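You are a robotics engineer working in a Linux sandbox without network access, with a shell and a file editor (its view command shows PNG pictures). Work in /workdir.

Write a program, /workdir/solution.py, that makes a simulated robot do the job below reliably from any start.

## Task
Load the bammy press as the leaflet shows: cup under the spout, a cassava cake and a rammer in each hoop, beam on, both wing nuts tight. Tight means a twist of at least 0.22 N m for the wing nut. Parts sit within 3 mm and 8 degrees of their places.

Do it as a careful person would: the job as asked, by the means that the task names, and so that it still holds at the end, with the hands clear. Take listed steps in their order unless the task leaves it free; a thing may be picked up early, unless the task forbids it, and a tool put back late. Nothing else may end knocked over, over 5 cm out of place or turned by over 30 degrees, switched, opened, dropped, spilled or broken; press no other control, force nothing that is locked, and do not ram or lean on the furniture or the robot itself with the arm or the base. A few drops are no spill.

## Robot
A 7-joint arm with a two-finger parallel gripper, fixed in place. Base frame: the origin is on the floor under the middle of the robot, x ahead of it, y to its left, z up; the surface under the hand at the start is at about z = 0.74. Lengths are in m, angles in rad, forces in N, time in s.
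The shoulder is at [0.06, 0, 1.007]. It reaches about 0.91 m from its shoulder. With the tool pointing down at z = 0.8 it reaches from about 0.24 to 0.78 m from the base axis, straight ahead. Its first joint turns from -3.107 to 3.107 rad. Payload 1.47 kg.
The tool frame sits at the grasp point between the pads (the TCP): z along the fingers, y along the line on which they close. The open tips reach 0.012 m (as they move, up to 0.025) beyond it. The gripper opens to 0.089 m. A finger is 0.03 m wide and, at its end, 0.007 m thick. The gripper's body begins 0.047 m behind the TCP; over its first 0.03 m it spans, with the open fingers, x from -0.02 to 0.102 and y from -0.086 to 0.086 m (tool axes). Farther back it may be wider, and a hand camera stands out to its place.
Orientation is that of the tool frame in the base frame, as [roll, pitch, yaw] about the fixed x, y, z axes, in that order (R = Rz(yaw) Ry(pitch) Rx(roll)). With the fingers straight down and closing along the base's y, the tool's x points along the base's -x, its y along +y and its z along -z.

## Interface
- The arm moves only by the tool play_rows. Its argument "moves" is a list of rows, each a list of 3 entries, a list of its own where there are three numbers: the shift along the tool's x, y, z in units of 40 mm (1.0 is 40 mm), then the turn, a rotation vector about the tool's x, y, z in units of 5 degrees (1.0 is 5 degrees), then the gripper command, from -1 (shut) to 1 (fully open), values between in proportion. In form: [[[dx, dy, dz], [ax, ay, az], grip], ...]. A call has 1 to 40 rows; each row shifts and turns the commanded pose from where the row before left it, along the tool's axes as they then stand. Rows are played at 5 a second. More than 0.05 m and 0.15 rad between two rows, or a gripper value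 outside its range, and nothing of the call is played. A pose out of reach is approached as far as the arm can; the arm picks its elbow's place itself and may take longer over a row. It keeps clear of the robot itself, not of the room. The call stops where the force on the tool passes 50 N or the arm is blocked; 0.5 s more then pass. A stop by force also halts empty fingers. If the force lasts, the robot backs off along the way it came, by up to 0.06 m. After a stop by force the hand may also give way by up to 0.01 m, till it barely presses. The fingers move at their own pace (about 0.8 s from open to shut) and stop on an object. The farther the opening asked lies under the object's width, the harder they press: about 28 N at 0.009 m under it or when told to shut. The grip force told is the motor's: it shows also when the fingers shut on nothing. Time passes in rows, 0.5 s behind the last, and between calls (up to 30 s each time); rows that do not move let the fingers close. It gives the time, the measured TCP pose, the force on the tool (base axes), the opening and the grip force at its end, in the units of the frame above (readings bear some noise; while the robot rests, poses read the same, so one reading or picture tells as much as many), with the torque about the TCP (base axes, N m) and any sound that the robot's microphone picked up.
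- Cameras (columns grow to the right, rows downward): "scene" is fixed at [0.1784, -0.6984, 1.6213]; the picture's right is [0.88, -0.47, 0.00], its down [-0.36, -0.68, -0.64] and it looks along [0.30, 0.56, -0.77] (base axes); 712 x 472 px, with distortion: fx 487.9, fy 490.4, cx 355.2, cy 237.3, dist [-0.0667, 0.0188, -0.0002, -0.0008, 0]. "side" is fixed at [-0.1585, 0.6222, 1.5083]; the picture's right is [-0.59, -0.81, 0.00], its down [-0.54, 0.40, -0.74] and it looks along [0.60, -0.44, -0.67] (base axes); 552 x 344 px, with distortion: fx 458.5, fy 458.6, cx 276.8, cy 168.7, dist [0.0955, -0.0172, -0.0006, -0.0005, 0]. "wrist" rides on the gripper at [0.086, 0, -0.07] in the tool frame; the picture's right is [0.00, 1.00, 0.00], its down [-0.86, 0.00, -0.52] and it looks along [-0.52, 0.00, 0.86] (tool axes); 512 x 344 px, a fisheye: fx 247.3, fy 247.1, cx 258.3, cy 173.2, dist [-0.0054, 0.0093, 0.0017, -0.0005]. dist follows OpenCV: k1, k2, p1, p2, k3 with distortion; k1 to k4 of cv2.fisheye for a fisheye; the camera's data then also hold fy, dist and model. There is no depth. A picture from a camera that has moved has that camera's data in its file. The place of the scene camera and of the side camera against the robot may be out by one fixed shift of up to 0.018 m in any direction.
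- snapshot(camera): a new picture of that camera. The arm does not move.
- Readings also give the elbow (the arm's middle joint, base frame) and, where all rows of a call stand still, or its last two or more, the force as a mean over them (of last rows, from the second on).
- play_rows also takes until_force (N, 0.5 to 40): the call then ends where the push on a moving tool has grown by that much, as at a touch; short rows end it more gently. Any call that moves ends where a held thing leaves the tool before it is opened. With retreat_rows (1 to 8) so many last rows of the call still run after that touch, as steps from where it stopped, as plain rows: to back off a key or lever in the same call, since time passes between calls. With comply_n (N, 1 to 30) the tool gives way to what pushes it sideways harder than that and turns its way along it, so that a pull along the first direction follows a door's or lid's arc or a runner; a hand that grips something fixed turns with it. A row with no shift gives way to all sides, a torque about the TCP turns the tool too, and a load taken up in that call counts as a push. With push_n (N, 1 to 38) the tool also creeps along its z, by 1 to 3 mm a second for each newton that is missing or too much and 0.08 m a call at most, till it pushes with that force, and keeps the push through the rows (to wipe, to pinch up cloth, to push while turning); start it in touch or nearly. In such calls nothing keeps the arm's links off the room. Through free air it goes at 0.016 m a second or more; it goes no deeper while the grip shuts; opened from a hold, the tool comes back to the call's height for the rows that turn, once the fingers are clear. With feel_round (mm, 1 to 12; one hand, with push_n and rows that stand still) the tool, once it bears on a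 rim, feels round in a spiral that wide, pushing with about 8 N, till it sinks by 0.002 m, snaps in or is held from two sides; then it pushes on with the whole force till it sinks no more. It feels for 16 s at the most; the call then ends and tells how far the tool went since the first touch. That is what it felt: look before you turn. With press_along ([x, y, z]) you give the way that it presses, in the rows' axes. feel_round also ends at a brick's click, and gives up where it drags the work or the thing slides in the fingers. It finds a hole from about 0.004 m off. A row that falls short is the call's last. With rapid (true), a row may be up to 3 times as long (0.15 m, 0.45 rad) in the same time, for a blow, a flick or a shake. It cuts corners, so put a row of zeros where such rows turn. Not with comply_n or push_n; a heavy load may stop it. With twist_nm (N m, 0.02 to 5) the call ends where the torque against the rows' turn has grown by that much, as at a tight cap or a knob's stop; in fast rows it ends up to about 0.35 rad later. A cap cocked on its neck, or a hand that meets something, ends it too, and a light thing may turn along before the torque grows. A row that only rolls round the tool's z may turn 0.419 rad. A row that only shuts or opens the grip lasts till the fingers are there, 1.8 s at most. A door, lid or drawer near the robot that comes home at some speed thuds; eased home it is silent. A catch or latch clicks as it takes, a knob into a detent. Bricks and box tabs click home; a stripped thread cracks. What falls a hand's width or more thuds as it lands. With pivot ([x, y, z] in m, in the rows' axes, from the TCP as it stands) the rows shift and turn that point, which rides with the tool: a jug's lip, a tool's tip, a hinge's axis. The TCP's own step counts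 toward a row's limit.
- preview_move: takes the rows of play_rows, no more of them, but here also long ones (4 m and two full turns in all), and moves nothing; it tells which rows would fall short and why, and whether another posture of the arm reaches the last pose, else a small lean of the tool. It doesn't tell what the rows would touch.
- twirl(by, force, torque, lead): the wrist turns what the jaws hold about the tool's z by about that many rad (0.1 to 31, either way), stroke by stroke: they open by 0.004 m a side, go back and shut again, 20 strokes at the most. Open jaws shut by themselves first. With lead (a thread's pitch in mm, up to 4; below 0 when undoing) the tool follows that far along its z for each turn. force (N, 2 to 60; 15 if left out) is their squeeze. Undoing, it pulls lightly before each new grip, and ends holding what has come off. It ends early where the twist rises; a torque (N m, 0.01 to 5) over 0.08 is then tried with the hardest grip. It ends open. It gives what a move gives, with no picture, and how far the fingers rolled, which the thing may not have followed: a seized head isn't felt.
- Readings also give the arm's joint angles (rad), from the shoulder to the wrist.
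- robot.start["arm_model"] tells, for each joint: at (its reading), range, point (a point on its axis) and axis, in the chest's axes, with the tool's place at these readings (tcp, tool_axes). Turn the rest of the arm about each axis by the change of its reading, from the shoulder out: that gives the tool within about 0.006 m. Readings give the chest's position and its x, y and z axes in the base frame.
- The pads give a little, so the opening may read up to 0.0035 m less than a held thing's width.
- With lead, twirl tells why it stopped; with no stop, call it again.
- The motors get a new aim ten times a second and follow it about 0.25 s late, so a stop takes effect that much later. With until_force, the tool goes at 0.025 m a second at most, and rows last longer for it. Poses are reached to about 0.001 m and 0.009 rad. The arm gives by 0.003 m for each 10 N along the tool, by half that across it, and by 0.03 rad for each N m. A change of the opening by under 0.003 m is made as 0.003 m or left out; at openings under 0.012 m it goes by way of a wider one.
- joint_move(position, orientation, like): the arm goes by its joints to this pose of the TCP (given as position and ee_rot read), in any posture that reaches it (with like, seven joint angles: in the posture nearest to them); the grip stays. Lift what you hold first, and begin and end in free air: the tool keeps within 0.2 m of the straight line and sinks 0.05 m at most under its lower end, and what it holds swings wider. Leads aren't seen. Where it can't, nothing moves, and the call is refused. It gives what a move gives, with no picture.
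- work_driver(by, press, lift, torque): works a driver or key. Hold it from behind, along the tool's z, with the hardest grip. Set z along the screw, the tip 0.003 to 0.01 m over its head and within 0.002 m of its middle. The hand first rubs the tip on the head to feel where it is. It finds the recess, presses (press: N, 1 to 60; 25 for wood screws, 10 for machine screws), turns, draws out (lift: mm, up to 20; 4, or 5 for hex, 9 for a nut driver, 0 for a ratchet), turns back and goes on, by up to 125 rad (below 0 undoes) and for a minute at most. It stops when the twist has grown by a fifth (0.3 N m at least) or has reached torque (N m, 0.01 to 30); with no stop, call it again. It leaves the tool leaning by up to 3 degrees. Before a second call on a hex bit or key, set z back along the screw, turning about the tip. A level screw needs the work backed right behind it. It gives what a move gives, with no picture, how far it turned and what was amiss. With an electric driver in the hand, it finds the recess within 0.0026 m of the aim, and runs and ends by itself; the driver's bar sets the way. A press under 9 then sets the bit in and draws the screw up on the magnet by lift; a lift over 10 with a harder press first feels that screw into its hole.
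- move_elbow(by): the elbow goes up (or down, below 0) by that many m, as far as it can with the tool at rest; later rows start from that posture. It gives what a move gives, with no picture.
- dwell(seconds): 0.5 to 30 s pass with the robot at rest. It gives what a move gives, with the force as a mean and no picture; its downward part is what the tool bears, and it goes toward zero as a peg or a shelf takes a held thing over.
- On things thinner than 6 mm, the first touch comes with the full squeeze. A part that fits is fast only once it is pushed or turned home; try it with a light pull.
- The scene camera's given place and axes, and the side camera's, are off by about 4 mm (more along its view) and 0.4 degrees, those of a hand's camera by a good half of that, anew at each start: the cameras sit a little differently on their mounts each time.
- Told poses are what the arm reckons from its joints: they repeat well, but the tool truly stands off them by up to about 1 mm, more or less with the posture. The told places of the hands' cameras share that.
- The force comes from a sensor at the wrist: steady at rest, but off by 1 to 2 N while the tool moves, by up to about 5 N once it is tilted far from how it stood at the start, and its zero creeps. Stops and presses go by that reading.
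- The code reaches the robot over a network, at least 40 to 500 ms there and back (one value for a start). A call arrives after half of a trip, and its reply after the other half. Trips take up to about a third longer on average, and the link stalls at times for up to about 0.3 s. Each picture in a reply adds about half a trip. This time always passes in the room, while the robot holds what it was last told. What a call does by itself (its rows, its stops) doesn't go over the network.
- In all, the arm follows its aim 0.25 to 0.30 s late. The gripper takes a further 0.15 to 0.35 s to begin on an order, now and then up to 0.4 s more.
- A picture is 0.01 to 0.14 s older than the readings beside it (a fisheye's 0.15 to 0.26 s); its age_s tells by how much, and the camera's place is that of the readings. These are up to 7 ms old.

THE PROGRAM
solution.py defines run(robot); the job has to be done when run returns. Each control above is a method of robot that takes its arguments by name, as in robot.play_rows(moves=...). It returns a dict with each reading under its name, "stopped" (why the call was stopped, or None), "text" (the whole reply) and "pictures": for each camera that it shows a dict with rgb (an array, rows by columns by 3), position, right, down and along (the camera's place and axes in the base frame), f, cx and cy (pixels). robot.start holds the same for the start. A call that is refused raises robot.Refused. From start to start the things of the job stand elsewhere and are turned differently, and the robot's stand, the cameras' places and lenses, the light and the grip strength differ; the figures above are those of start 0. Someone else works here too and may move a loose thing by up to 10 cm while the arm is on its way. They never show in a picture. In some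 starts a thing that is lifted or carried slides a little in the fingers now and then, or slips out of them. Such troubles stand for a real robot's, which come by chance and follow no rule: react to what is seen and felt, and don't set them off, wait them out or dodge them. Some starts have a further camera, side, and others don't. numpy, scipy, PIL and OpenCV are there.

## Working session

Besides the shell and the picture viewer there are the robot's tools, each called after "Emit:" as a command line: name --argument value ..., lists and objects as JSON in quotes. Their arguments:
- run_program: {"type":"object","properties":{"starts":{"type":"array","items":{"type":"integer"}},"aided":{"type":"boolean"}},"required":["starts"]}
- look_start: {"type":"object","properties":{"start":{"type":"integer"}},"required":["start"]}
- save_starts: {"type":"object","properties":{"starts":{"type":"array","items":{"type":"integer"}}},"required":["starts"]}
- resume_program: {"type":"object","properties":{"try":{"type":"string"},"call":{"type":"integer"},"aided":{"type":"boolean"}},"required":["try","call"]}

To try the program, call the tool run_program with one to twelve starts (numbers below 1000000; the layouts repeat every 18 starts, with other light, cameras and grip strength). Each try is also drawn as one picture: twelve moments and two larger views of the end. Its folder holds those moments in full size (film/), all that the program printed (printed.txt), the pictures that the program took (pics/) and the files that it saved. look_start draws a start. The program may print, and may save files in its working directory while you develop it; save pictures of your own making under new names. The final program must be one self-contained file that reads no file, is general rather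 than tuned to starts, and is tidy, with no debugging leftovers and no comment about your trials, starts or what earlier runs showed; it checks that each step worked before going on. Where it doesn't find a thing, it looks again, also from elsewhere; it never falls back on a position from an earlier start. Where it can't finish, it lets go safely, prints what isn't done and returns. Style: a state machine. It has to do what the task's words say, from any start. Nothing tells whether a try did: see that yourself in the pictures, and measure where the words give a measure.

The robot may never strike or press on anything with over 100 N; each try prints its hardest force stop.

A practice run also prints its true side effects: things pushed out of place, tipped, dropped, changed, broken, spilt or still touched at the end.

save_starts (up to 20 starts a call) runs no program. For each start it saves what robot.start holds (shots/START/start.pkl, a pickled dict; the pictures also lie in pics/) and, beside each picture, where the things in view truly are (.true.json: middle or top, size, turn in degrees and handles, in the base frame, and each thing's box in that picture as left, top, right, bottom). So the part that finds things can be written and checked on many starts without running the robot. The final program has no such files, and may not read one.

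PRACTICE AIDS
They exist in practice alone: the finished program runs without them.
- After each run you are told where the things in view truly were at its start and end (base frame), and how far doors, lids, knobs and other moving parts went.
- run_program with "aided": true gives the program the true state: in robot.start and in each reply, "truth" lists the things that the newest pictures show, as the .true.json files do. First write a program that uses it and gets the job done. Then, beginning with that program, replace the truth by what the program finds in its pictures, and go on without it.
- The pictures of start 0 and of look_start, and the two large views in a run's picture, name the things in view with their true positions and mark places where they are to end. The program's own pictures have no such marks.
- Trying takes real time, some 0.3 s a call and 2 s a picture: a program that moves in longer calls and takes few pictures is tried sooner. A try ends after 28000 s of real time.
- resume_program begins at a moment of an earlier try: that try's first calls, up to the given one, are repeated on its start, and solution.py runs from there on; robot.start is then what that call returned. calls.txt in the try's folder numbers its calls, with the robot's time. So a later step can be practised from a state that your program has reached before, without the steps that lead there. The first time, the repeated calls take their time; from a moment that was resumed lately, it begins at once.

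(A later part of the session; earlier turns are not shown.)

```bash
cd /workdir/dev; cat vision.py world.py
```

```text
class Camera:
    """What is learnt about the wrist camera: how it sits on its mount, and how it renders grey."""

    def __init__(self):
        self.mount, self.grey = np.eye(4), np.zeros(3, np.float32)


def log_colours(rgb):
    logs = np.log(cv2.GaussianBlur(rgb.astype(np.float32), (0, 0), 0.9) + 4)
    return np.stack([logs[..., 0] - logs[..., 1], logs[..., 1] - logs[..., 2], logs[..., 1]], -1)


def edge_field(image):
    """Edge strength (saturating at 1) times the cosine and sine of twice the edge's normal angle."""
    gx, gy = (cv2.Sobel(image, cv2.CV_32F, *order) / 8 for order in ((1, 0), (0, 1)))
    field = np.stack([(gx * gx - gy * gy).sum(2), 2 * (gx * gy).sum(2)], -1)
    return field / (np.linalg.norm(field, axis=2, keepdims=True) + 40)


def sample(grid, uv):
    u = np.clip(np.rint(uv[..., 0]), 0, grid.shape[1] - 1).astype(int)
    v = np.clip(np.rint(uv[..., 1]), 0, grid.shape[0] - 1).astype(int)
    return grid[v, u]


class View:
    """One picture of the wrist camera."""

    def __init__(self, picture, width, camera):
        self.picture, self.camera = picture, camera
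        axes = np.c_[picture["right"], picture["down"], picture["along"]]
        self.told = frame(Rotation.from_matrix(axes).as_matrix(), picture["position"])
        self.tool = self.told @ inv(CAMERA)
        self.image = cv2.GaussianBlur(picture["rgb"].astype(np.float32), (0, 0), 0.6)
        self.colours = log_colours(picture["rgb"])
        solids = hand_shape(round(width, 3)).solids
        self.width, self.free, self.free_of_palm = width, self._free_of(solids[:7]), self._free_of(solids[6:7])
        self.cache, self.unclaimed = {}, np.full(self.free.shape, np.inf)

    def without(self, things):
        """This view with the outlines of known things rubbed out, so that they are not taken for something else."""
        blank = np.ones(self.free.shape, np.uint8)
        for thing in things:
            points, uv, normals = self.outline(thing.kind.shape, thing.pose)
            length = thing.kind.shape.pitch * self.picture["f"] / np.linalg.norm(points - self.eye, axis=1, keepdims=True)
            half = normals[:, ::-1] * [1, -1] * length / 2
            cv2.polylines(blank, list(np.rint(np.stack([uv - half, uv + half], 1)).astype(np.int32)), False, 0)
        view = copy(self)
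        view.cache, view.unclaimed = {}, cv2.distanceTransform(blank, cv2.DIST_L2, 3)
        return view

    @property
    def pose(self):
        return self.told @ self.camera.mount

    @property
    def eye(self):
        return self.pose[:3, 3]

    def project(self, points):
        p, k = self.picture, self.picture["dist"]
        local = carry(inv(self.pose), points)
        radius = np.hypot(local[..., 0], local[..., 1]) + 1e-12
        angle = np.minimum(np.arctan2(radius, local[..., 2]), 1.5)
        a2 = angle * angle
        scale = angle * (1 + a2 * (k[0] + a2 * (k[1] + a2 * (k[2] + a2 * k[3])))) / radius
        return local[..., :2] * scale[..., None] * [p["f"], p["fy"]] + [p["cx"], p["cy"]]

    def _free_of(self, solids):
        p = self.picture
        v, u = np.indices(self.image.shape[:2])
        blocked = (np.hypot(u - p["cx"], v - p["cy"]) > 1.02 * p["f"]).astype(np.uint8)
        for _, _, corners in solids:
            between = (corners[:, None] + corners[None]).reshape(-1, 3) / 2
            uv = self.project(carry(self.tool, between))
            cv2.fillConvexPoly(blocked, cv2.convexHull(np.rint(uv).astype(np.int32)), 1)
        blocked[[0, -1]], blocked[:, [0, -1]] = 1, 1
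        return cv2.dilate(blocked, np.ones((7, 7), np.uint8)) == 0

    def likeness(self, tint):
        if tint not in self.cache:
            off = ((self.colours - self.camera.grey)[..., :2] - tint[:2]) / tint[2:]
            self.cache[tint] = np.exp(-0.25 * (off ** 2).sum(2) ** 2 / 2).astype(np.float32)
        return self.cache[tint]

    def edges(self, zoom):
        """The edge field of the picture shrunk by `zoom`, at full size."""
        if zoom not in self.cache:
            small = cv2.resize(self.image, None, fx=1 / zoom, fy=1 / zoom, interpolation=cv2.INTER_AREA)
            field = cv2.resize(cv2.GaussianBlur(edge_field(small), (0, 0), 0.6), self.image.shape[1::-1])
            self.cache[zoom] = field * (self.unclaimed > 0.5 + zoom)[..., None]
        return self.cache[zoom]

    def shows(self, points, screens=()):
        uv = self.project(points)
        between_fingers = np.abs((points - self.tool[:3, 3]) @ self.tool[:3, 1]) < self.width / 2 + 0.001
        shown = sample(self.free, uv) | between_fingers & sample(self.free_of_palm, uv)
        for thing in screens:
            back = inv(thing.pose)
            shown[shown] = ~thing.kind.shape.hides(carry(back, self.eye), carry(back, points[shown]), 0.0005)
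        return shown

    def outline(self, shape, pose, screens=()):
        """The outline points in sight, their pixels, and the outline's normals in the picture."""
        eye = carry(inv(pose), self.eye)
        points = shape.contour(eye)
        sight = (eye - points) / np.linalg.norm(eye - points, axis=1, keepdims=True)
        keep = ~shape.hides(eye, points) & (np.abs((sight * shape.tangents).sum(1)) < 0.97)
        points, tangents = carry(pose, points[keep]), shape.tangents[keep] @ pose[:3, :3].T
        keep = self.shows(points, screens)
        uv = self.project(points[keep])
        along = self.project(points[keep] + 1e-4 * tangents[keep]) - uv
        along /= np.linalg.norm(along, axis=1, keepdims=True) + 1e-12
        return points[keep], uv, along[:, ::-1] * [1, -1]

    def nearest_edges(self, uv, normals, reach):
        """For each outline pixel: how far along its normal the best edge lies, and how much to trust it."""
        steps = np.arange(-reach - 1.5, reach + 1.51, 0.5)
        profile = 0
        for aside in (-1.2, 0, 1.2):
            at = uv[:, None] + steps[:, None] * normals[:, None] + aside * (normals[:, ::-1] * [1, -1])[:, None]
            profile = profile + cv2.remap(self.image, at.astype(np.float32), None, cv2.INTER_CUBIC) / 3
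        slope = np.linalg.norm(profile[:, 2:] - profile[:, :-2], axis=2)
        before, here, after, steps = slope[:, :-2], slope[:, 1:-1], slope[:, 2:], steps[2:-2]
        merit = np.where((here >= before) & (here > after), here, 0) * np.exp(-(steps / reach) ** 2)
        best = np.arange(len(uv)), merit.argmax(1)
        offset = steps[best[1]] + 0.25 * (before - after)[best] / np.minimum((before - 2 * here + after)[best], -1e-6)
        return offset, np.clip((here[best] - 3) / 18, 0, 1) * (merit[best] > 0)


FLAT, HERE = (0.01, 0.01, 0, 0, 0, 0.2), np.zeros((1, 3))


def twist(x):
    return frame(turn(x[3:]), x[:3])


def fit(views, thing, slack, screens=(), reaches=(3, 2, 1.5, 1.5), axes=np.eye(3), calibrate=False):
    """Move a thing's outline onto the edges. `slack` is the spread allowed in shift and turn along `axes`."""
    camera, pose, middle = views[0].camera, thing.pose, thing.middle
    slack = np.r_[slack, np.array([0.004] * 3 + [0.007] * 3) * calibrate] + 1e-9
    pivot, x, mount = frame(axes, middle), np.zeros(12), camera.mount
    for reach in reaches:
        rows, offsets, trust = [], [], []
        for view in views:
            points, uv, normals = view.outline(thing.kind.shape, pose, screens)
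            if len(points) == 0:
                continue
            pull = np.stack([((view.project(points + 1e-5 * e) - uv) * normals).sum(1) for e in np.eye(3)], 1) / 1e-5
            lens = view.pose[:3, :3]
            rows.append(np.hstack([pull @ axes, np.cross(points - middle, pull) @ axes,
                                   -pull @ lens, -np.cross(points - view.eye, pull) @ lens]))
            found = view.nearest_edges(uv, normals, reach)
            offsets.append(found[0])
            trust.append(found[1])
        if not rows:
            break
        J, offsets, trust, step = np.vstack(rows) * slack, np.concatenate(offsets), np.concatenate(trust), np.zeros(12)
        for i in range(8):
            weight = trust / (1 + ((offsets - J @ step) / max(0.6, reach * 0.7 ** i)) ** 2) ** 2
            step = np.linalg.solve(J.T @ (J * weight[:, None]) + np.eye(12), J.T @ (weight * offsets) - x / slack)
        x += step * slack
        pose = pivot @ twist(x[:6]) @ inv(pivot) @ thing.pose
        if calibrate:
            camera.mount = mount @ twist(x[6:])
    edges = edge_scores(views, thing.kind, pose, HERE, screens, 0)[0]
    return Thing(thing.kind, pose, edges * colour_scores(views, thing.kind, pose, HERE, screens)[0], edges)


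def nearness(view, points):
    return (0.3 / np.linalg.norm(points - view.eye, axis=-1)) ** 3


def colour_scores(views, kind, pose, shifts, screens=()):
    """For each shift of the pose: how well the pictures show the kind's tint there (0 to 1)."""
    skin, total, weights = carry(pose, kind.skin), 0.0, 1e-6
    for view in views:
        points = skin + shifts[:, None]
        weight = view.shows(points.reshape(-1, 3), screens).reshape(points.shape[:2]) * nearness(view, points[:, :1])
        total = total + (weight * sample(view.likeness(kind.tint), view.project(points))).sum(1)
        weights = weights + weight.sum(1)
    return total / weights


def edge_scores(views, kind, pose, shifts, screens=(), blur=0.0016):
    """For each small shift of the pose: how well edges of every bearing follow the outline (up to 1), forgiving about `blur`."""
    total, weights, whole = np.zeros(len(shifts)), 1e-9, 0.0
    for view in views:
        points, _, normals = view.outline(kind.shape, pose, screens)
        if len(points) == 0:
            continue
        weight = nearness(view, points.mean(0))
        zoom = max(1.0, round(2 * blur * view.picture["f"] / np.linalg.norm(points.mean(0) - view.eye)) / 2)
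        wanted = np.c_[normals[:, 0] ** 2 - normals[:, 1] ** 2, 2 * normals[:, 0] * normals[:, 1]]
        support = (sample(view.edges(zoom), view.project(points + shifts[:, None])) * wanted).sum(2)
        bearing = np.floor(np.arctan2(wanted[:, 1], wanted[:, 0]) * 2 / np.pi) % 4
        weakest = np.min([support[:, bearing == b].mean(1) for b in range(4) if (bearing == b).mean() > 0.1], 0)
        total += weight * len(points) * (support.mean(1) + weakest) / 2
        weights += weight * len(points)
        whole = max(whole, weight * 0.25 * len(kind.shape.points))
    return total / max(weights, whole)


def held_pose(view, kind, hold):
    """Where the picture shows a thing to sit in the hand, given where it sat; None if it isn't there.

    Round things are squashed a little by the jaws, so their size tells nothing: they are only followed downward."""
    expected, axes = view.tool @ hold, view.tool[:3, :3]
    pivot = view.tool @ frame(p=(0, 0, fingertip(view.width) - 0.008))
    slides = lattice(np.arange(-8, 9) * 0.001 if kind.order else [0], [0], np.arange(-4, 15) * 0.001)
    shifts = slides[:, :1] * axes[:, 0] - slides[:, 2:] * UP
    doubt = 6 * np.linalg.norm(slides * [2, 0, 1], axis=1)
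    guesses = []
    for pitch in np.arange(-6, 7) * (0.02 if kind.long else 0.06) if kind.order else [0]:
        pose = pivot @ frame(turn([0, pitch, 0])) @ inv(pivot) @ expected
        merit = edge_scores([view], kind, pose, shifts, (), 0.0008) - doubt - 0.4 * abs(pitch)
        guesses.append((merit.max(), shifted(pose, shifts[merit.argmax()]), pitch))
    merit, pose, pitch = max(guesses, key=lambda g: g[0])
    slack = (0.001, 0.0002, 0.0005, 0.0005, 0.03 if pitch else 0.003, 0.001) if kind.order else (0.0002, 0, 0.0001, 0, 0, 0)
    return inv(view.tool) @ fit([view], Thing(kind, pose), slack, (), (2, 1.5, 1.5), axes).pose if merit > 0.12 else None


def blue_rim(views, thing):
    """How much bluer a tube's rim is than both grey and what lies next to it."""
    blues = []
    for view in views:
        inner, rim, outer = (sample(view.colours, view.project(carry(thing.pose, around(radius, [thing.kind.height]))))[:, 1]
                             for radius in (0.018, 0.0237, 0.03))
        blues += list(np.minimum(view.camera.grey[1], (inner + outer) / 2) - rim)
    return np.percentile(blues, 65)


def shows_cake(view, top):
    """Whether the inside of a hoop is pale at this point, as a cake is, and not dark and brown like the board below."""
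    points = top + around(0.006, [0])
    red, _, light = np.median(sample(view.colours, view.project(points)), 0) - view.camera.grey
    steep = (view.eye - top)[2] > 0.8 * np.linalg.norm(view.eye - top)
    return steep and view.shows(points).all() and light - 5 * red > -1.0


def resting(kind, R, spot):
    """The pose, turned by R, with the middle over `spot` and the lowest corner at its height."""
    middle = R @ UP * kind.height / 2
    low = (kind.shape.corners @ R[2]).min()
    return frame(R, np.asarray(spot) - [middle[0], middle[1], low if abs(low) > 0.0012 else 0])


def at_rest(kind, R):
    """The orientations near R in which a thing can lie still. A nut on its side may have rolled onto one wing."""
    tilt = min(kind.rests, key=lambda t: abs(np.radians(t) - math.acos(np.clip(R[2, 2], -1, 1))))
    if tilt % 180 == 0:
        return [Rotation.align_vectors([UP * np.sign(R[2, 2])], [R[:, 2]])[0].as_matrix() @ R]
    lying = about_z(heading(R[:, 2]) + np.pi / 2) @ turn([np.radians(tilt), 0, 0])
    return [lying @ about_z(roll) for roll in ((0, -0.31, 0.31) if kind is NUT and tilt == 90 else [0])]


def rest_turns(kind, tilts):
    turns = []
    for tilt in tilts:
        upright = tilt % 180 == 0
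        span = 2 * np.pi / kind.order if upright and kind.order else 2 * np.pi
        step = min(0.3, 0.008 / np.abs(kind.shape.points).max())
        count = 1 if upright and not kind.order else math.ceil(span / max(step, 0.07))
        turns += [about_z(span * i / count) @ turn([np.radians(tilt), 0, 0]) for i in range(count)]
    return turns


def sweep(views, kind, spots, turns, screens=(), most=5):
    """The best places among `spots` for a thing of this kind, in any of these orientations."""
    views = [v for v in views if v.shows(spots).any()]
    lifted = spots + UP * min(kind.height, 0.02) / 2
    likely = np.zeros(len(spots), bool)
    for view in views:
        uv = view.project(lifted)
        reach = int(0.012 * view.picture["f"] / (view.eye[2] - spots[0, 2])) * 2 + 1
        busy = cv2.blur(np.linalg.norm(view.edges(1.0), axis=2), (2 * reach, 2 * reach))
        tinted = cv2.blur(view.likeness(kind.tint), (reach, reach))
        likely |= sample(view.free, uv) & (sample(tinted, uv) > 0.2) & ((sample(busy, uv) > 0.15) | (kind is PRESS))
    spots = spots[likely]
    if len(spots) == 0:
        return []
    poses = [resting(kind, R, np.zeros(3)) for R in turns]
    colour = np.array([colour_scores(views, kind, pose, spots) for pose in poses])
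    colour[colour < max(0.35, 0.8 * colour.max() if kind.long else 0)] = 0
    tiles = np.unique(np.floor(spots[:, :2] / 0.04), axis=0, return_inverse=True)[1].ravel()
    scores = np.zeros(colour.shape)
    for i, pose in enumerate(poses):
        for tile in np.unique(tiles[colour[i] > 0]):
            members = np.flatnonzero((tiles == tile) & (colour[i] > 0))
            centre = spots[members].mean(0)
            near = sorted((v for v in views if v.shows(centre[None] + UP * 0.02, screens)[0]), key=lambda v: -nearness(v, centre))
            scores[i, members] = colour[i, members] * edge_scores(near[:3], kind, shifted(pose, centre), spots[members] - centre)
    found = []
    while len(found) < most and scores.max() > 0.12:
        i, j = np.unravel_index(scores.argmax(), scores.shape)
        found.append(Thing(kind, shifted(poses[i], spots[j]), scores[i, j]))
        scores[:, np.linalg.norm(spots - spots[j], axis=1) < 0.016] = 0
    return found


class TableMap:
    """The table from above, pieced together from the survey: where it is, and where it is bare."""

    STEP = 0.004

    def __init__(self, views, height):
        x, y = np.meshgrid(np.arange(-0.3, 1.05, self.STEP), np.arange(-1.0, 1.0, self.STEP))
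        self.grid = np.stack([x, y, np.full(x.shape, height)], -1)
        colours, best = np.zeros(self.grid.shape), np.zeros(x.shape)
        for view in views:
            uv = view.project(self.grid)
            weight = sample(view.free, uv) * nearness(view, self.grid)
            colours[weight > best] = sample(view.colours, uv)[weight > best]
            best = np.maximum(best, weight)
        seen, grey = best > 0.08, np.array([0.0, 0.0, 5.0])
        for spread in (0.2, 0.1, 0.1):
            bare = seen & (np.linalg.norm(colours[..., :2] - grey[:2], axis=2) < spread) & (colours[..., 2] > grey[2] - 0.55)
            grey = np.median(colours[bare], 0)
        self.grey = grey.astype(np.float32)
        greyish = seen & (np.linalg.norm(colours[..., :2] - grey[:2], axis=2) < 0.16) & (colours[..., 2] > grey[2] - 0.7)
        top = cv2.convexHull(cv2.findNonZero(cv2.morphologyEx(greyish.astype(np.uint8), cv2.MORPH_OPEN, np.ones((13, 13)))))
        self.table = cv2.dilate(cv2.fillConvexPoly(np.zeros(x.shape, np.uint8), top, 1), np.ones((9, 9))) > 0
        mat = seen & (colours[..., 0] - grey[0] < -0.2)
        self.off_mat = cv2.distanceTransform((~mat).astype(np.uint8), cv2.DIST_L2, 3) * self.STEP
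        self.firm = np.zeros(x.shape, bool)

    def vouch(self, things):
        """Between things that stand on the table there is table."""
        cells = [(thing.middle - self.grid[0, 0])[:2] / self.STEP for thing in things]
        hull = cv2.convexHull(np.rint(cells).astype(np.int32))
        self.firm |= cv2.fillConvexPoly(np.zeros(self.firm.shape, np.uint8), hull, 1) > 0

    def spots(self, near=None, radius=None, step=1):
        spots = self.grid[::step, ::step][self.table[::step, ::step]]
        return spots if near is None else spots[np.linalg.norm(spots[:, :2] - near[:2], axis=1) < radius]


def best_views(views, point, screens, count=3):
    return sorted((v for v in views if v.shows(point[None], screens)[0]), key=lambda v: -nearness(v, point))[:count]


def sharpen(views, thing, slack, screens=()):
    """Bring a rough find onto the edges: by a fine local search, then by fitting."""
    shifts = lattice(np.arange(-4, 5) * 0.001, np.arange(-4, 5) * 0.001, [0])
    scores = edge_scores(views, thing.kind, thing.pose, shifts, screens, 0.0008)
    reaches = (8, 6, 4, 3, 2, 1.5) if thing.kind.long else (3, 2, 1.5, 1.5)
    return fit(views, Thing(thing.kind, shifted(thing.pose, shifts[scores.argmax()])), slack, screens, reaches)


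def gap(a, pose_a, b, pose_b, enough=0.05):
    """The distance between two shapes, or `enough` if it is more."""
    for one, other, T in ((a, b, inv(pose_b) @ pose_a), (b, a, inv(pose_a) @ pose_b)):
        points = carry(T, one.points)
        close = ((points > other.bounds[0] - enough) & (points < other.bounds[1] + enough)).all(1)
        if close.any():
            enough = min(enough, (other.distance(points[close]) - np.abs(one.radii[close])).min())
    return enough


class World:
    """What is known to stand where."""

    def __init__(self, table_map, press):
        self.map, self.press, self.leaflet = table_map, press, None
        self.loose, self.placed = [], []

    @property
    def table(self):
        return self.press.pose[2, 3]

    def others(self, but=None):
        return [t for t in [self.press, self.leaflet, *self.placed, *self.loose] if t is not None and t is not but]

    def near(self, point, but=None, radius=0.09):
        return [t for t in self.others(but) if t.distance(point[None])[0] < radius]

    def floor(self, spots):
        """The spots, raised to the top of whatever part of the press lies there."""
        spots = np.c_[spots[:, :2], np.full(len(spots), self.table)]
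        for thing in [self.press] + [t for t in self.placed if t.kind not in (CUP, HOOP)]:
            local = carry(inv(thing.pose), spots)
            for normals, offsets, corners in thing.kind.shape.solids:
                top = corners[:, 2].max()
                over = (np.c_[local[:, :2], np.full(len(local), top - 1e-4)] @ normals.T < offsets).all(1)
                spots[over, 2] = np.maximum(spots[over, 2], thing.pose[2, 3] + top)
        return spots

    def settle(self, views, thing, but=None):
        """Fit a loose thing with height and tilt free, then rest it on the table if it about lies there."""
        screens = [t for t in self.near(thing.middle, but) if t.distance(thing.middle[None])[0] > 0.003]
        loose = sharpen(views, thing, (0.01, 0.01, 0.003, 0.1, 0.1, 0.3), screens)
        spot = [*loose.middle[:2], self.table]
        flats = [fit(views, Thing(thing.kind, resting(thing.kind, R, spot)), FLAT, screens) for R in at_rest(thing.kind, loose.pose[:3, :3])]
        best = max(flats + [loose], key=lambda t: t.edges * (0.93 if t is loose else 1))
        if best.kind is CUP:
            best.score *= 0.7 if best.tilt > 2.6 else np.clip(blue_rim(views, best) / 0.07, 0.3, 1)
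        elif best.kind is HOOP:
            best.score *= np.clip(2 - blue_rim(views, best) / 0.06, 0.3, 1)
        elif best.kind is BOARD:
            ways = [best.pose, best.pose @ frame(about_z(np.pi))]
            best.pose = max(ways, key=lambda pose: edge_scores(views, BOARD, pose, HERE, screens, 0)[0])
        return best

    def detect(self, views, kind, spots, tilts, count, but=None):
        """Up to `count` things of a kind among the spots, where nothing else is known to be."""
        known = [t for t in self.loose + self.placed if t is not but and (t in self.loose or t.kind is kind)]
        for thing in known + [self.leaflet]:
            spots = spots[thing.distance(spots + UP * 0.006) > 0.003]
        screens, found = [self.press, self.leaflet], []
        views = [view.without([self.press] + self.placed) for view in views]
        for tilt in tilts:
            for rough in sweep(views, kind, spots, rest_turns(kind, [tilt]), screens, count + 4):
                shown = best_views(views, rough.middle + UP * 0.012, screens)
                if shown:
                    found.append(self.settle(shown, rough, but))
        kept = []
        for thing in sorted(found, key=lambda t: -t.score * (1 - t.tilt / 25)):
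            possible = kind.order or self.clearance(kind.shape, thing.pose, screens) > -0.004
            if possible and thing.score > kind.doubtful and all(t.distance(thing.middle[None])[0] > 0.004 for t in kept + known):
                kept.append(thing)
        return kept[:count]

    def clearance(self, shape, pose, things, enough=0.05):
        for thing in things:
            if np.linalg.norm(thing.pose[:3, 3] - pose[:3, 3]) < thing.kind.shape.size + shape.size + enough:
                enough = gap(shape, pose, thing.kind.shape, thing.pose, enough)
        return enough

    def above_table(self, shape, pose):
        return (shape.corners @ pose[2, :3]).min() + pose[2, 3] - self.table
```

```bash
cd /workdir/dev; cat plan.py rig.py x_rec.py; cat odd.sh tr.sh x_l.py lib.py
```

```text
@dataclass(frozen=True)
class Pinch:
    """A way to hold a thing, in its own frame."""
    point: tuple
    across: tuple
    width: float
    bite: float = 0.008  # how far the fingertips pass the point
    cost: float = 0.0


@dataclass(eq=False)
class Grasp:
    tool: np.ndarray
    hold: np.ndarray    # the thing's pose in the tool's frame
    width: float
    opening: float
    style: tuple
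    cost: float


def pinches(thing):
    kind, R = thing.kind, thing.pose[:3, :3]
    if kind.long:
        width, offsets = (0.058, (-0.035, -0.05, -0.075, -0.11)) if kind is BOARD else (0.03, (0.04, -0.035, 0, 0.075, -0.075, -0.11))
        camera_on_x = -np.sign(R[2, 2])
        return [Pinch((s * x, 0, kind.height * 0.4), (0, s * camera_on_x, 0), width, 0.006, 1.5 * i)
                for i, x in enumerate(offsets) for s in (-1, 1)]
    if kind is NUT and thing.tilt < 0.5:
        return [Pinch((0, 0, 0.0165), (s, 0, 0), 0.046, 0.007) for s in (-1, 1)]
    width = {CUP: 0.0505, HOOP: 0.049, CAKE: 0.041, RAMMER: 0.041, NUT: 0.046}[kind]
    if abs(R[2, 2]) < 0.7:
        lengthwise, crosswise = about_z(heading(R[:, 2])).T[:2] @ R
        along = {CAKE: 0.014, RAMMER: 0.015, NUT: 0.0165}.get(kind, kind.height / 2)
        ways = [Pinch((0, 0, along), s * crosswise, width, 0.004 if kind is NUT else 0.008) for s in (-1, 1)]
        return ways + [Pinch((0, 0, 0.0113), s * lengthwise, 0.0226, cost=3) for s in (-1, 1) if kind is NUT]
    if kind is NUT:
        return [Pinch((0, 0, 0.0165), (s, 0, 0), width) for s in (-1, 1)]
    height, bite = {CUP: (0.028, 0.01), HOOP: (0.026, 0.01), CAKE: (0.0145, 0.0045), RAMMER: (0.027, 0.008)}[kind]
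    if R[2, 2] < 0:
        height = 0.005 if kind is RAMMER else kind.height - height
    elif kind is RAMMER:
        width = 0.024
    return [Pinch((0, 0, height), (np.cos(a), np.sin(a), 0), width, bite) for a in np.arange(24) * np.pi / 12]


def blend(a, b, share):
    spin = Rotation.from_matrix(b[:3, :3] @ a[:3, :3].T).as_rotvec()
    return frame(turn(spin * share) @ a[:3, :3], a[:3, 3] + share * (b[:3, 3] - a[:3, 3]))


def apart(a, b):
    """The distance and the angle between two poses."""
    return np.linalg.norm(a[:3, 3] - b[:3, 3]), Rotation.from_matrix(a[:3, :3] @ b[:3, :3].T).magnitude()


class Planner:
    """Chooses viewpoints, grasps and paths that the arm reaches without touching anything."""

    HOVER = 0.045

    def __init__(self, arm, world):
        self.arm, self.world = arm, world

    def outward(self, point):
        return heading(point - self.arm.shoulder)

    def room(self, tool, q, width, but=None, enough=0.03):
        """How far hand and forearm stay from everything but the table."""
        things = self.world.others(but)
        joints = self.arm.forward(q[None])[1][0]
        forearm = np.vstack([np.linspace(joints[3], joints[4], 6), joints[6]])
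        enough = min([enough] + [t.distance(forearm).min() - 0.055 for t in things if t.kind.long])
        return self.world.clearance(hand_shape(round(width, 3)), tool, things, enough)

    def over_table(self, tool, width):
        return self.world.above_table(hand_shape(round(width, 3)), tool)

    def reach(self, tools, rises):
        """Joint angles at each tool pose and each rise above it, and whether all are reached."""
        q, ok = self.arm.solve([shifted(T, UP * rise) for T in tools for rise in rises])
        q, ok = q.reshape(len(tools), len(rises), 7), ok.reshape(len(tools), len(rises)).all(1)
        return q, ok & (np.ptp(q[..., 6], axis=1) < 1)

    def viewpoint(self, target, distance, side=None, lean=0.54, slack=(0, 0.5, -0.5, 1, -1, 1.6, -1.6)):
        """A tool pose from which the camera looks at the target, as near to the wish as can be."""
        side = self.outward(target) if side is None else side
        wishes = [(abs(s) + 3 * abs(l) + 10 * d, looking(target, distance + d, side + s, lean + l))
                  for s in slack for l in (0, 0.2, -0.2, 0.4, -0.4, 0.6) for d in (0, 0.05, 0.1)]
        tools = [T for _, T in sorted(wishes, key=lambda w: w[0])]
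        q, ok = self.arm.solve(tools)
        for i in np.flatnonzero(ok & (q[:, 3] < 2.82)):
            if min(self.room(tools[i], q[i], WIDE), self.over_table(tools[i], WIDE)) > 0.025:
                return tools[i]
        return None

    def grasps(self, thing):
        """All ways to take the thing where it lies, the best first."""
        ways = []
        for n, pinch in enumerate(pinches(thing)):
            point, y = carry(thing.pose, pinch.point), thing.pose[:3, :3] @ pinch.across
            down = thing.pose[:3, 2] * -np.sign(thing.pose[2, 2]) if abs(thing.pose[2, 2]) > 0.9 else y * y[2] - UP
            down /= np.linalg.norm(down)
            for lean in (0, -10, 10, -20, 20, -28, 30, 40, 50, 58):
                R = np.c_[np.cross(y, down), y, down] @ turn([0, np.radians(lean), 0])
                tool = frame(R, point + R[:, 2] * (pinch.bite - fingertip(pinch.width)))
                pads = carry(tool, lattice((-0.015, 0.015), (-pinch.width / 2 - 0.01, pinch.width / 2 + 0.01), [fingertip(pinch.width)]))
                floor = self.world.table
                if thing.kind is RAMMER and thing.tilt < 0.5:
                    floor = thing.pose[2, 3] + 0.011
                elif thing.bottom > floor + 0.007:
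                    floor = thing.bottom
                tool = shifted(tool, UP * max(0.0, floor + 0.0015 - pads[:, 2].min()))
                bite = fingertip(pinch.width) - carry(inv(tool), point)[2]
                if bite > 0.0025 or not thing.kind.order and bite > -0.002:
                    style = (lean, n if thing.kind.order or thing.tilt > 0.7 else 0)
                    ways.append(Grasp(tool, inv(tool) @ thing.pose, pinch.width, 0, style, pinch.cost + abs(lean) / 12))
        q, ok = self.reach([g.tool for g in ways], (0, self.HOVER))
        good = []
        for i in np.flatnonzero(ok):
            grasp = ways[i]
            for margin, cost in ((0.007, 0), (0.003, 1.5)):
                grasp.opening = grasp.width + 2 * margin
                if self.over_table(grasp.tool, grasp.opening) < 0.0005:
                    continue
                room = min(self.room(shifted(grasp.tool, UP * rise), q[i, 0], grasp.opening, thing, 0.012) for rise in (0, 0.022, self.HOVER))
                if room > 0.0012:
                    grasp.cost += cost + 300 * (0.012 - room) + 0.25 * abs(q[i, 0, 6]) + 2 * max(0, 0.75 - q[i, :, 3].min())
                    good.append(grasp)
                    break
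        return sorted(good, key=lambda g: g.cost)

    def delivery(self, slot, goal, hold, width, but=None):
        """The cheapest (cost, pose of the thing) in which this hold brings it into the slot, or None."""
        count = 24 if slot.kind.order == 0 or slot.kind is NUT else slot.kind.order
        poses = [goal @ frame(about_z(2 * np.pi * i / count)) for i in range(count)]
        tools = [pose @ inv(hold) for pose in poses]
        rises = np.linspace(max(slot.bottom, 0), slot.entry + 0.012, 5 if slot.kind.long else 3)
        q, ok = self.reach(tools, rises)
        options = []
        for i in np.flatnonzero(ok):
            room = min(self.room(shifted(tools[i], UP * rise), q[i, k], width + 0.008 * (k == 0), but, 0.012) for k, rise in enumerate(rises))
            if room > 0.0006:
                wrist = abs(q[i, 0, 6] + 2.3) if slot.kind is NUT else 0.25 * abs(q[i, 0, 6])
                options.append((150 * (0.012 - room) + wrist, poses[i]))
        return min(options, key=lambda o: o[0], default=None)

    def direct(self, thing, grasps, slot, goal):
        """The best grasp that takes the thing straight to its slot, or None."""
        best, least, tried = None, np.inf, set()
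        for grasp in grasps if thing.tilt < 0.5 else ():
            if grasp.style not in tried and grasp.cost < least and abs(grasp.style[0]) <= slot.kind.most_lean:
                tried.add(grasp.style)
                option = self.delivery(slot, goal, grasp.hold, grasp.width, thing)
                if option and grasp.cost + option[0] < least:
                    best, least = grasp, grasp.cost + option[0]
        return best

    def outcomes(self, kind, hold):
        """(cost, lean) for each lean of the hand at which a thing held so could be set down."""
        found = []
        for lean in np.radians((0, -10, 10, -20, 20, -28, 30, 40, 50, 58)):
            R = hand(0, lean) @ hold[:3, :3]
            tilt = math.degrees(math.acos(np.clip(R[2, 2], -1, 1)))
            rest = min(kind.rests, key=lambda t: abs(t - tilt))
            off = abs(rest - tilt) + (math.degrees(max(0.0, abs(R[2, 0]) - 0.32)) if kind.order and rest else 0)
            if off < (33 if rest == 0 and not kind.long else 14):
                found.append((rest / 6 + (off / 14) ** 2 + abs(lean), lean))
        return sorted(found)

    def bare_spots(self, thing, near):
        """Free places on the table within easy reach, the handiest first."""
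        world, size = self.world, thing.kind.shape.size
        spots = world.map.grid[::6, ::6][(world.map.firm & (world.map.off_mat > size + 0.025))[::6, ::6]]
        spots[:, 2] = world.table
        radius = np.linalg.norm((spots - self.arm.shoulder)[:, :2], axis=1)
        room = np.min([t.distance(spots + UP * 0.005) for t in world.others(thing)], 0)
        cost = np.linalg.norm(spots - near, axis=1) + 2 * np.abs(radius - 0.56) + 3 * np.maximum(0, 0.11 - room)
        keep = (radius > 0.35) & (radius < 0.66) & (room > 0.055)
        return spots[keep][np.argsort(cost[keep])]

    def set_down(self, thing, hold, width, lean):
        """A tool pose with this lean that stands the held thing on a free place, or None."""
        tools, shape = [], thing.kind.shape
        for spot in self.bare_spots(thing, thing.middle)[:40]:
            for aside in (0, 0.8, -0.8, 1.6, -1.6):
                R = hand(self.outward(spot) + aside, lean)
                tool = resting(thing.kind, R @ hold[:3, :3], spot) @ inv(hold)
                axis = R @ hold[:3, 2]
                if axis[2] > 0.8 or math.cos(heading(axis) - self.outward(spot)) > -0.4:
                    tools.append(shifted(tool, UP * max(0.0, 0.001 - self.over_table(tool, width))))
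        q, ok = self.reach(tools, (0, self.HOVER)) if tools else (None, [])
        for i in np.flatnonzero(ok):
            if (self.world.above_table(shape, tools[i] @ hold) < 0.009 and self.room(tools[i], q[i, 0], width + 0.016, thing) > 0.015
                    and self.world.clearance(shape, tools[i] @ hold, self.world.others(thing)) > 0.025):
                return tools[i]
        return None

    def staging(self, thing, grasps):
        """The best grasp and lean to set the thing down nearer by or more upright, or None."""
        options = [(grasp.cost / 2 + cost, i, lean) for i, grasp in enumerate(grasps) for cost, lean in self.outcomes(thing.kind, grasp.hold)]
        for _, i, lean in sorted(options)[:30]:
            if self.set_down(thing, grasps[i].hold, grasps[i].width, lean) is not None:
                return grasps[i]
        return None

    def raised(self, tool, height):
        """The pose lifted to this height, drawn in towards the robot if need be; unchanged if that is out of reach."""
        inward = -about_z(self.outward(tool[:3, 3]))[:, 0]
        tools = [shifted(tool, UP * max(0.0, height - tool[2, 3]) + inward * d) for d in np.arange(8) * 0.02]
        ok = self.arm.solve(tools)[1]
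        return tools[ok.argmax()] if ok.any() else tool

    def path(self, start, wrist, end, width, load=None):
        """Tool poses up, across and down again, no higher than is needed to pass everything. `load` is (shape, hold)."""
        def room(tool, q):
            least = min(self.room(tool, q, width), self.over_table(tool, width))
            if load:
                pose = tool @ load[1]
                least = min(least, self.world.above_table(load[0], pose), self.world.clearance(load[0], pose, self.world.others(), 0.03))
            return least

        def straight(a, b):
            tools = [blend(a, b, share) for share in np.linspace(0, 1, 2 + int(apart(a, b)[0] / 0.02))]
            return tools, self.arm.solve(tools)[0]

        ends, best = [room(T, q) - 0.002 for T, q in zip((start, end), self.arm.solve([start, end])[0])], None
        for height in self.world.table + np.array([0, 0.11, 0.16, 0.21, 0.26, 0.32, 0.38]):
            up, down = straight(start, self.raised(start, height)), straight(self.raised(end, height), end)
            a, b = up[1][-1].copy(), down[1][0]
            a[6] += 2 * np.pi * np.round((wrist - a[6]) / (2 * np.pi))
            qs = np.linspace(a, b, 3 + int(np.abs(b - a) @ STRIDE))[1:-1]
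            across = list(self.arm.forward(qs)[0])
            needs = [min(e + 0.3 * apart(tool, T)[0] for e, T in zip(ends, (start, end))) for tool in across]
            needs = np.minimum(needs + [ends[0]] * len(up[0]) + [ends[1]] * len(down[0]), 0.02)
            lack = 0.0
            for tool, q, need in zip(across + up[0] + down[0], [*qs, *up[1], *down[1]], needs):
                lack = max(lack, (need - room(tool, q)) / max(0.002, 0.7 * need))
                if best and lack >= best[0]:
                    break
            if best is None or lack < best[0]:
                best = lack, up[0][1:] + across + down[0]
            if lack == 0:
                break
        return best[1] if best[0] < 1 else None


class Setback(Exception):
    """A step did not work; the state machine sorts things out and tries again."""


class Rig:
    """The robot, in the frame of its wrist camera's pictures."""

    def __init__(self, robot):
        self.robot, self.reading = robot, robot.start
        self.arm, self.camera = Arm(robot.start), Camera()
        self.offsets = [np.zeros(3)]
        self.aim, self.opening = self.pose, WIDE

    @property
    def offset(self):
        return np.median(self.offsets[-15:], 0)

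    @property
    def pose(self):
        return frame(Rotation.from_euler("xyz", self.reading["ee_rot"]).as_matrix(), self.reading["position"] + self.offset)

    @property
    def width(self):
        return self.reading["width"]

    @property
    def wrist(self):
        return self.reading["joint angles"][6]

    @property
    def grip(self):
        return float(np.clip(2 * self.opening / WIDE - 1, -1, 1))

    def wait(self):
        self.reading = self.robot.dwell(seconds=0.5)
        return self.reading

    def look(self):
        self.wait()
        view = View(self.robot.snapshot(camera="wrist")["pictures"]["wrist"], self.width, self.camera)
        self.offsets.append(view.tool[:3, 3] - self.reading["position"])
        return view

    def swing(self, tool):
        """Go by the joints, into the posture that the planner reckons with."""
        angles = Rotation.from_matrix(tool[:3, :3]).as_euler("xyz")
        self.reading = self.robot.joint_move(position=(tool[:3, 3] - self.offset).tolist(), orientation=angles.tolist(),
                                             like=self.arm.solve(tool)[0][0].tolist())
        self.aim = tool if self.reading["stopped"] is None else self.pose

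    def play(self, poses, **guards):
        """One row for each pose. Tells whether a guard ended the move early."""
        for first in range(0, len(poses), 40):
            rows = []
            for pose in poses[first:first + 40]:
                step = inv(self.aim) @ pose
                rows.append([(step[:3, 3] / 0.04).tolist(), (Rotation.from_matrix(step[:3, :3]).as_rotvec(degrees=True) / 5).tolist(), self.grip])
                self.aim = pose
            self.reading = self.robot.play_rows(moves=rows, **guards)
            why = self.reading["stopped"]
            if why:
                self.aim = self.pose
                if "asked" in why:
                    return True
                raise Setback(why)
        return False

    def follow(self, poses, pace):
        """Along the poses, gathering speed and easing off; `pace` is the longest row in metres."""
        poses = [self.aim, *poses]
        marks = np.cumsum([0] + [max(d, a / 3) + 1e-9 for d, a in map(apart, poses, poses[1:])])
        rows, done = [], 0.0
        while done < marks[-1]:
            done = min(marks[-1], done + min(pace, 0.008 + 0.7 * done, 0.006 + 0.4 * (marks[-1] - done)))
            i = min(np.searchsorted(marks, done), len(marks) - 1)
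            rows.append(blend(poses[i - 1], poses[i], (done - marks[i - 1]) / (marks[i] - marks[i - 1])))
        self.play(rows)
        distance, angle = apart(self.pose, self.aim)
        self.aim = blend(self.aim, self.pose, 0.3 if distance < 0.002 and angle < 0.02 else 1.0)

    def creep(self, tool, step, **guards):
        distance, angle = apart(self.aim, tool)
        count = max(1, math.ceil(max(distance / step, angle / 0.14)))
        return self.play([blend(self.aim, tool, (i + 1) / count) for i in range(count)], **guards)

    def roll(self, angle, step, **guards):
        count = max(1, math.ceil(abs(angle) / step))
        return self.play([self.aim @ frame(about_z(angle * (i + 1) / count)) for i in range(count)], **guards)

    def jaws(self, opening):
        self.opening = opening
        for _ in range(2):
            self.reading = self.robot.play_rows(moves=[[[0, 0, 0], [0, 0, 0], self.grip]])
            if self.reading["stopped"] is None:
                break
            self.aim = self.pose


import pickle, time, traceback
np.set_printoptions(suppress=True,linewidth=200,precision=2)
TRACE=[]
def note(*a): TRACE.append(' '.join(str(x) for x in a))
class Rec:
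    def __init__(s,robot): s.robot=robot; s.start=robot.start; s.Refused=robot.Refused; s.log=[]; s.truth=[]; s.last=robot.start; s.npic=0
    def __getattr__(s,name):
        def call(**kw):
            try: r=getattr(s.robot,name)(**kw)
            except s.Refused as e: s.log.append((name,kw,str(e))); raise
            k=dict(r); k.pop('text',None)
            if r.get('pictures'): s.npic+=1
            s.truth=r.get('truth') or s.truth
            s.log.append((name,kw,k)); s.last=r
            extra={a:r[a] for a in r if any(w in a for w in('sound','hear','reach','short')) }
            if extra: note('      !',extra)
            return r
        return call
def mm(x): return (np.asarray(x)*1000).round(1)
def dpose(a,b): return '%s mm %s deg'%(mm(a[:3,3]-b[:3,3]),np.degrees(Rotation.from_matrix(a[:3,:3]@b[:3,:3].T).as_rotvec()).round(1))
def desc(job,t):
    s='%s %s tilt %.0f sc %.2f'%(t.kind.name,mm(t.middle),np.degrees(t.tilt),t.score)
    T=[(np.linalg.norm(np.array(x['centre'])-t.middle),x) for x in job.robot.truth if t.kind.name.split()[-1] in x['name']]
    if T:
        x=min(T,key=lambda a:a[0])[1]; s+=' | true-est %s tilt %s'%(mm(x['centre']+job.rig.offset-t.middle-(t.pose[:3,1]*-0.0145 if t.kind is BOARD else 0)),x['tilt'])
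    return s
def instrument(job):
    rec=job.robot
    def wrap(name):
        f=getattr(job,name)
        def g():
            t0=time.process_time(); n0=len(rec.log)
            try: out=f()
            except Exception as e: note('%d p%d %s !! %s'%(n0,rec.npic,name,e)); raise
            s=''
            if name in('locate','approach','search'): s=desc(job,job.thing)
            if name=='approach' and job.grasp: s+=' style %s cost %.1f direct %s'%(job.grasp.style,job.grasp.cost,job.direct)
            if name=='take': s='w %s f %s'%(job.rig.width,job.rig.reading['finger_force'])
            if name=='verify' and job.slot.thing: s=desc(job,job.slot.thing)+' off goal %s'%mm(job.slot.thing.pose[:3,3]-job.goal(job.slot)[:3,3])
            if name=='calibrate' and job.world: s='press %s sc %.2f mount %s offset %s leaflet %s %.2f'%(mm(job.world.press.pose[:3,3]),job.world.press.score,dpose(job.rig.camera.mount,np.eye(4)),mm(job.rig.offset),dpose(inv(job.world.press.pose)@job.world.leaflet.pose,np.eye(4)),job.world.leaflet.score)
            if name=='take_stock': s=' '.join('%s:%.2f%s'%(t.kind.name[-4:],t.score,'/%.0f'%np.degrees(t.tilt) if t.tilt>0.01 else '') for t in job.world.loose)
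            if name not in('choose','bring') or out.name not in('LOCATE','INSERT'): note('%d p%d %s->%s %.0fs %s'%(n0,rec.npic,name,out.name,time.process_time()-t0,s))
            return out
        setattr(job,name,g)
    for st in State:
        if st.name!='DONE': wrap(st.name.lower())
    hp=globals()['held_pose']
    def held(view,kind,hold):
        h=hp(view,kind,hold)
        if h is not None:
            t=fit([view],Thing(job.thing.kind,view.tool@h),(0,)*6); note('    p%d hold moved'%rec.npic,dpose(h,job.hold),'e%.2f'%t.edges,desc(job,t)[len(t.kind.name):].split('tilt',1)[1])
        return h
    globals()['held_pose']=held
    cr=job.rig.creep
    def creep(tool,step,**kw):
        r=cr(tool,step,**kw)
        if r: note('    stop',kw,'short by',mm(job.rig.pose[2,3]-tool[2,3]),'F',job.rig.reading['wrist_force'],'M',job.rig.reading['torque'])
        return r
    job.rig.creep=creep
import builtins
def print(*a): note('  >',*a)
def run(robot):
    rec=Rec(robot); job=Job(rec); instrument(job)
    try: job.run()
    except Exception: note(traceback.format_exc()); builtins.print(traceback.format_exc()[-600:])
    open('trace.txt','w').write('\n'.join(TRACE)+'\n')
    pickle.dump((robot.start,rec.log),open('log.pkl','wb'))
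    builtins.print([t for t in TRACE if t.startswith('  >')][-1:])
# odd.sh RUN... : the unusual lines
for r in "$@"; do echo "== $r"; grep -a '!!\|->SEARCH\|->SURVEY\|not in its\|insert->SET\|MAKE_ROOM\|thread->[BS]\|Trace\|heard' /workdir/runs/$r/trace.txt | grep -v 'recover->' | sed 's/  */ /g; s/\[ /[/g; s/true-est/t/' | cut -c1-120 | head -n ${N:-7}; done
# tr.sh RUN [from-call] [lines] : the trace from a call on, without the routine lines
awk -v f=${2:-0} '/^[0-9]/{n=$1} n>=f' /workdir/runs/$1/trace.txt | grep -v '  > .* in place\|^  > [a-z_]*: ' | sed 's/  */ /g; s/\[ /[/g; s/ 0s / /; s/true-est/t/; s/hold moved/hm/; s/until_force/uf/; s/ M \[.*//' | cut -c1-150 | head -n ${3:-40}
from lib import *
run,a,b,what=sys.argv[1],int(sys.argv[2]),int(sys.argv[3]),sys.argv[4]
start,log,pics=runlog(run)
for n in range(a,b):
    name,kw,r=log[n]
    if isinstance(r,str): print(n,r); continue
    if 'position' not in r: continue
    c=sorted([t for t in r.get('truth') or [] if what in t['name']],key=lambda t:np.linalg.norm(np.array(t['centre'])-r['position']))[:1]
    print(n,name[:5],len(kw.get('moves',[])),*r['position'],'q7',r['joint angles'][6],'w',r['width'],'F',*r['wrist_force'],'Mz',r['torque'][2],(r.get('stopped') or '')[8:34],*[(*t['centre'],int(t['yaw']),t['tilt']) for t in c])
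import sys,os,pickle,time; sys.path.insert(0,'/workdir')
from tools import montage
for _m in ('head','geom','shape','models','vision','world','plan','rig','job'):
    if os.path.exists(f'/workdir/dev/{_m}.py'): exec(compile(open(f'/workdir/dev/{_m}.py').read(),_m+'.py','exec'))
np.set_printoptions(suppress=True,linewidth=170,precision=4)
def load(s,run='014'):
    L=pickle.load(open(f'/workdir/runs/{run}_start{s}/log.pkl','rb')); T={}
    for l in L:
        for t in l['truth'] or []: T[(t['name'],tuple(t['centre']))]=t
    return [l for l in L if l['cam']=='wrist'],list(T.values())
def draw(view,things,k=1,pad=None,screens=(),mask=False):
    im=view.picture['rgb'][:,:,::-1].copy()
    if mask: im[cv2.morphologyEx(view.free.astype(np.uint8),cv2.MORPH_GRADIENT,np.ones((2,2),np.uint8))>0]=(255,0,255)
    uv=np.vstack([np.zeros((0,2))]+[view.outline(t.kind.shape,t.pose,[s for s in screens if s is not t])[1] for t in things]); l=t=0
    if pad is not None and len(uv):
        l,t=np.maximum(uv.min(0).astype(int)-pad,0); r,b=uv.max(0).astype(int)+pad; im=im[t:b,l:r]
    im=cv2.resize(im,None,fx=k,fy=k,interpolation=cv2.INTER_CUBIC)
    for u in uv: cv2.circle(im,tuple(np.round((u-[l,t]+0.5)*k-0.5).astype(int).tolist()),1 if k>3 else 0,(0,255,0),-1)
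    return im
def runlog(run):
    start,log=pickle.load(open(f'/workdir/runs/{run}/log.pkl','rb'))
    pics=[None]; w=start['width']
    for n,(name,kw,r) in enumerate(log):
        if isinstance(r,dict):
            w=r.get('width',w)
            if r.get('pictures'): pics.append(dict(n=n,pic=r['pictures']['wrist'],width=w,truth=r.get('truth'),reading=r))
    return start,log,pics
def label(im,s):
    im=np.ascontiguousarray(im); cv2.putText(im,str(s),(3,14),0,0.5,(0,0,0),3); cv2.putText(im,str(s),(3,14),0,0.5,(0,255,255),1); return im
def show(run,idx,box=None,k=1,cols=3):
    pics=runlog(run)[2]; ims=[]
    for i in idx:
        im=pics[i]['pic']['rgb'][:,:,::-1]
        if box: im=im[box[1]:box[3],box[0]:box[2]]
        ims.append(label(cv2.resize(im,None,fx=k,fy=k,interpolation=cv2.INTER_CUBIC),i))
    montage(ims,cols,'/workdir/v/a.png')
def views_of(run):
    start,log,pics=runlog(run); cam=Camera()
    V=[None]+[View(p['pic'],p['width'],cam) for p in pics[1:19]]
    tm=TableMap(V[1:12],TABLE); cam.grey=tm.grey
    finds=[sharpen(best_views(V[1:12],t.middle,(),4),t,FLAT) for t in sweep(V[1:12],PRESS,tm.spots(step=2),rest_turns(PRESS,[0]))]
    press=max(finds,key=lambda t:t.score)
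    press=fit(V[12:19],press,(0.01,0.01,0.002,0,0,0.03),(),(10,8,6,4,3,2,1.5,1.5),calibrate=True)
    get=lru_cache(None)(lambda i: View(pics[i]['pic'],pics[i]['width'],cam))
    return get,pics,World(tm,press),log
def true_near(p,name,point):
    return min((t for t in p['truth'] if name in t['name']),key=lambda t:np.linalg.norm(np.array(t['centre'])-point))
def fitdims(build,d0,obs,reaches=(3,2,1.5,1.5,1.5),fixed=()):
    """obs: list of [views,pose,slack6,screens]; returns dims and poses"""
    names=[k for k in d0 if k not in fixed]; d=dict(d0); xs=[np.zeros(6) for o in obs]
    def P(o,x):
        piv=frame(p=o[1][:3,3]); return piv@twist(x)@inv(piv)@o[1]
    for reach in reaches:
        S=build(**d); Sd=[build(**{**d,k:d[k]+1e-5}) for k in names]; rows=[];off=[];tr=[]
        for n,(o,x) in enumerate(zip(obs,xs)):
            pose=P(o,x)
            for v in o[0]:
                eye=carry(inv(pose),v.eye); pts=S.contour(eye); keep=~S.hides(eye,pts); keep[keep]=v.shows(carry(pose,pts[keep]),o[3])
                if not keep.any(): continue
                _,uv,nn=v.outline(S,pose,o[3]); J=np.zeros((len(uv),len(names)+6*len(obs)))
                for j,s in enumerate(Sd):
                    if len(s.points)!=len(S.points): raise Exception('count changed '+names[j])
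                    J[:,j]=((v.project(carry(pose,s.contour(eye)[keep]))-uv)*nn).sum(1)/1e-5
                for j in range(6): J[:,len(names)+6*n+j]=((v.project(carry(P(o,x+1e-5*np.eye(6)[j]),pts[keep]))-uv)*nn).sum(1)/1e-5
                a,b=v.nearest_edges(uv,nn,reach); rows.append(J); off.append(a); tr.append(b)
        slack=np.r_[[0.002]*len(names),np.concatenate([o[2] for o in obs])]+1e-9
        J=np.vstack(rows)*slack; off=np.concatenate(off); tr=np.concatenate(tr); x0=np.r_[np.zeros(len(names)),np.concatenate(xs)]/slack; st=0*slack
        for i in range(8):
            w=tr/(1+((off-J@st)/max(0.6,reach*0.7**i))**2)**2; H=J.T@(J*w[:,None])+np.eye(len(slack)); st=np.linalg.solve(H,J.T@(w*off)-x0)
        st=st*slack
        for j,k in enumerate(names): d[k]+=st[j]
        xs=[x+st[len(names)+6*n:][:6] for n,x in enumerate(xs)]
    sd=np.sqrt(np.diag(np.linalg.inv(H)))*slack*0.5
    print('inl %.3f'%(w.sum()/tr.sum()),' '.join('%s=%.2f(%.2f)'%(k,d[k]*1000,sd[j]*1000) for j,k in enumerate(names)))
    return d,[P(o,x) for o,x in zip(obs,xs)]
class Stop(BaseException): pass
class Replay:
    class Refused(Exception): pass
    def __init__(s,start,log,upto): s.start,s.log,s.i,s.upto=start,log,0,upto
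    def __getattr__(s,name):
        def call(**kw):
            if s.i>=s.upto: raise Stop()
            n,k,r=s.log[s.i]; s.i+=1; assert n==name,(s.i-1,n,name)
            if isinstance(r,str): raise s.Refused(r)
            return r
        return call
def replay(run,upto):
    """State of the run's own program just before call `upto`, moved into the current classes."""
    import types,io,contextlib
    cache=f'/workdir/runs/{run}/state{upto}.pkl'
    start,log,pics=runlog(run)
    if not os.path.exists(cache):
        src=open(f'/workdir/runs/{run}/solution.py').read().split('import pickle, time')[0]
        m=types.ModuleType('old'); sys.modules['old']=m; exec(src,m.__dict__)
        job=m.Job(Replay(start,log,upto))
        try:
            with contextlib.redirect_stdout(io.StringIO()): job.run()
        except Stop: pass
        job.robot=job.rig.robot=None
        for v in job.views+job.sights: v.cache={}
        class P(pickle.Pickler):
            def persistent_id(s,o): return o.name if isinstance(o,m.Kind) else None
        P(open(cache,'wb')).dump(job)
    class U(pickle.Unpickler):
        def find_class(s,mod,name): return globals()[name] if mod=='old' else super().find_class(mod,name)
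        def persistent_load(s,name): return next(k for k in globals().values() if isinstance(k,Kind) and k.name==name)
    return U(open(cache,'rb')).load(),log,pics
```

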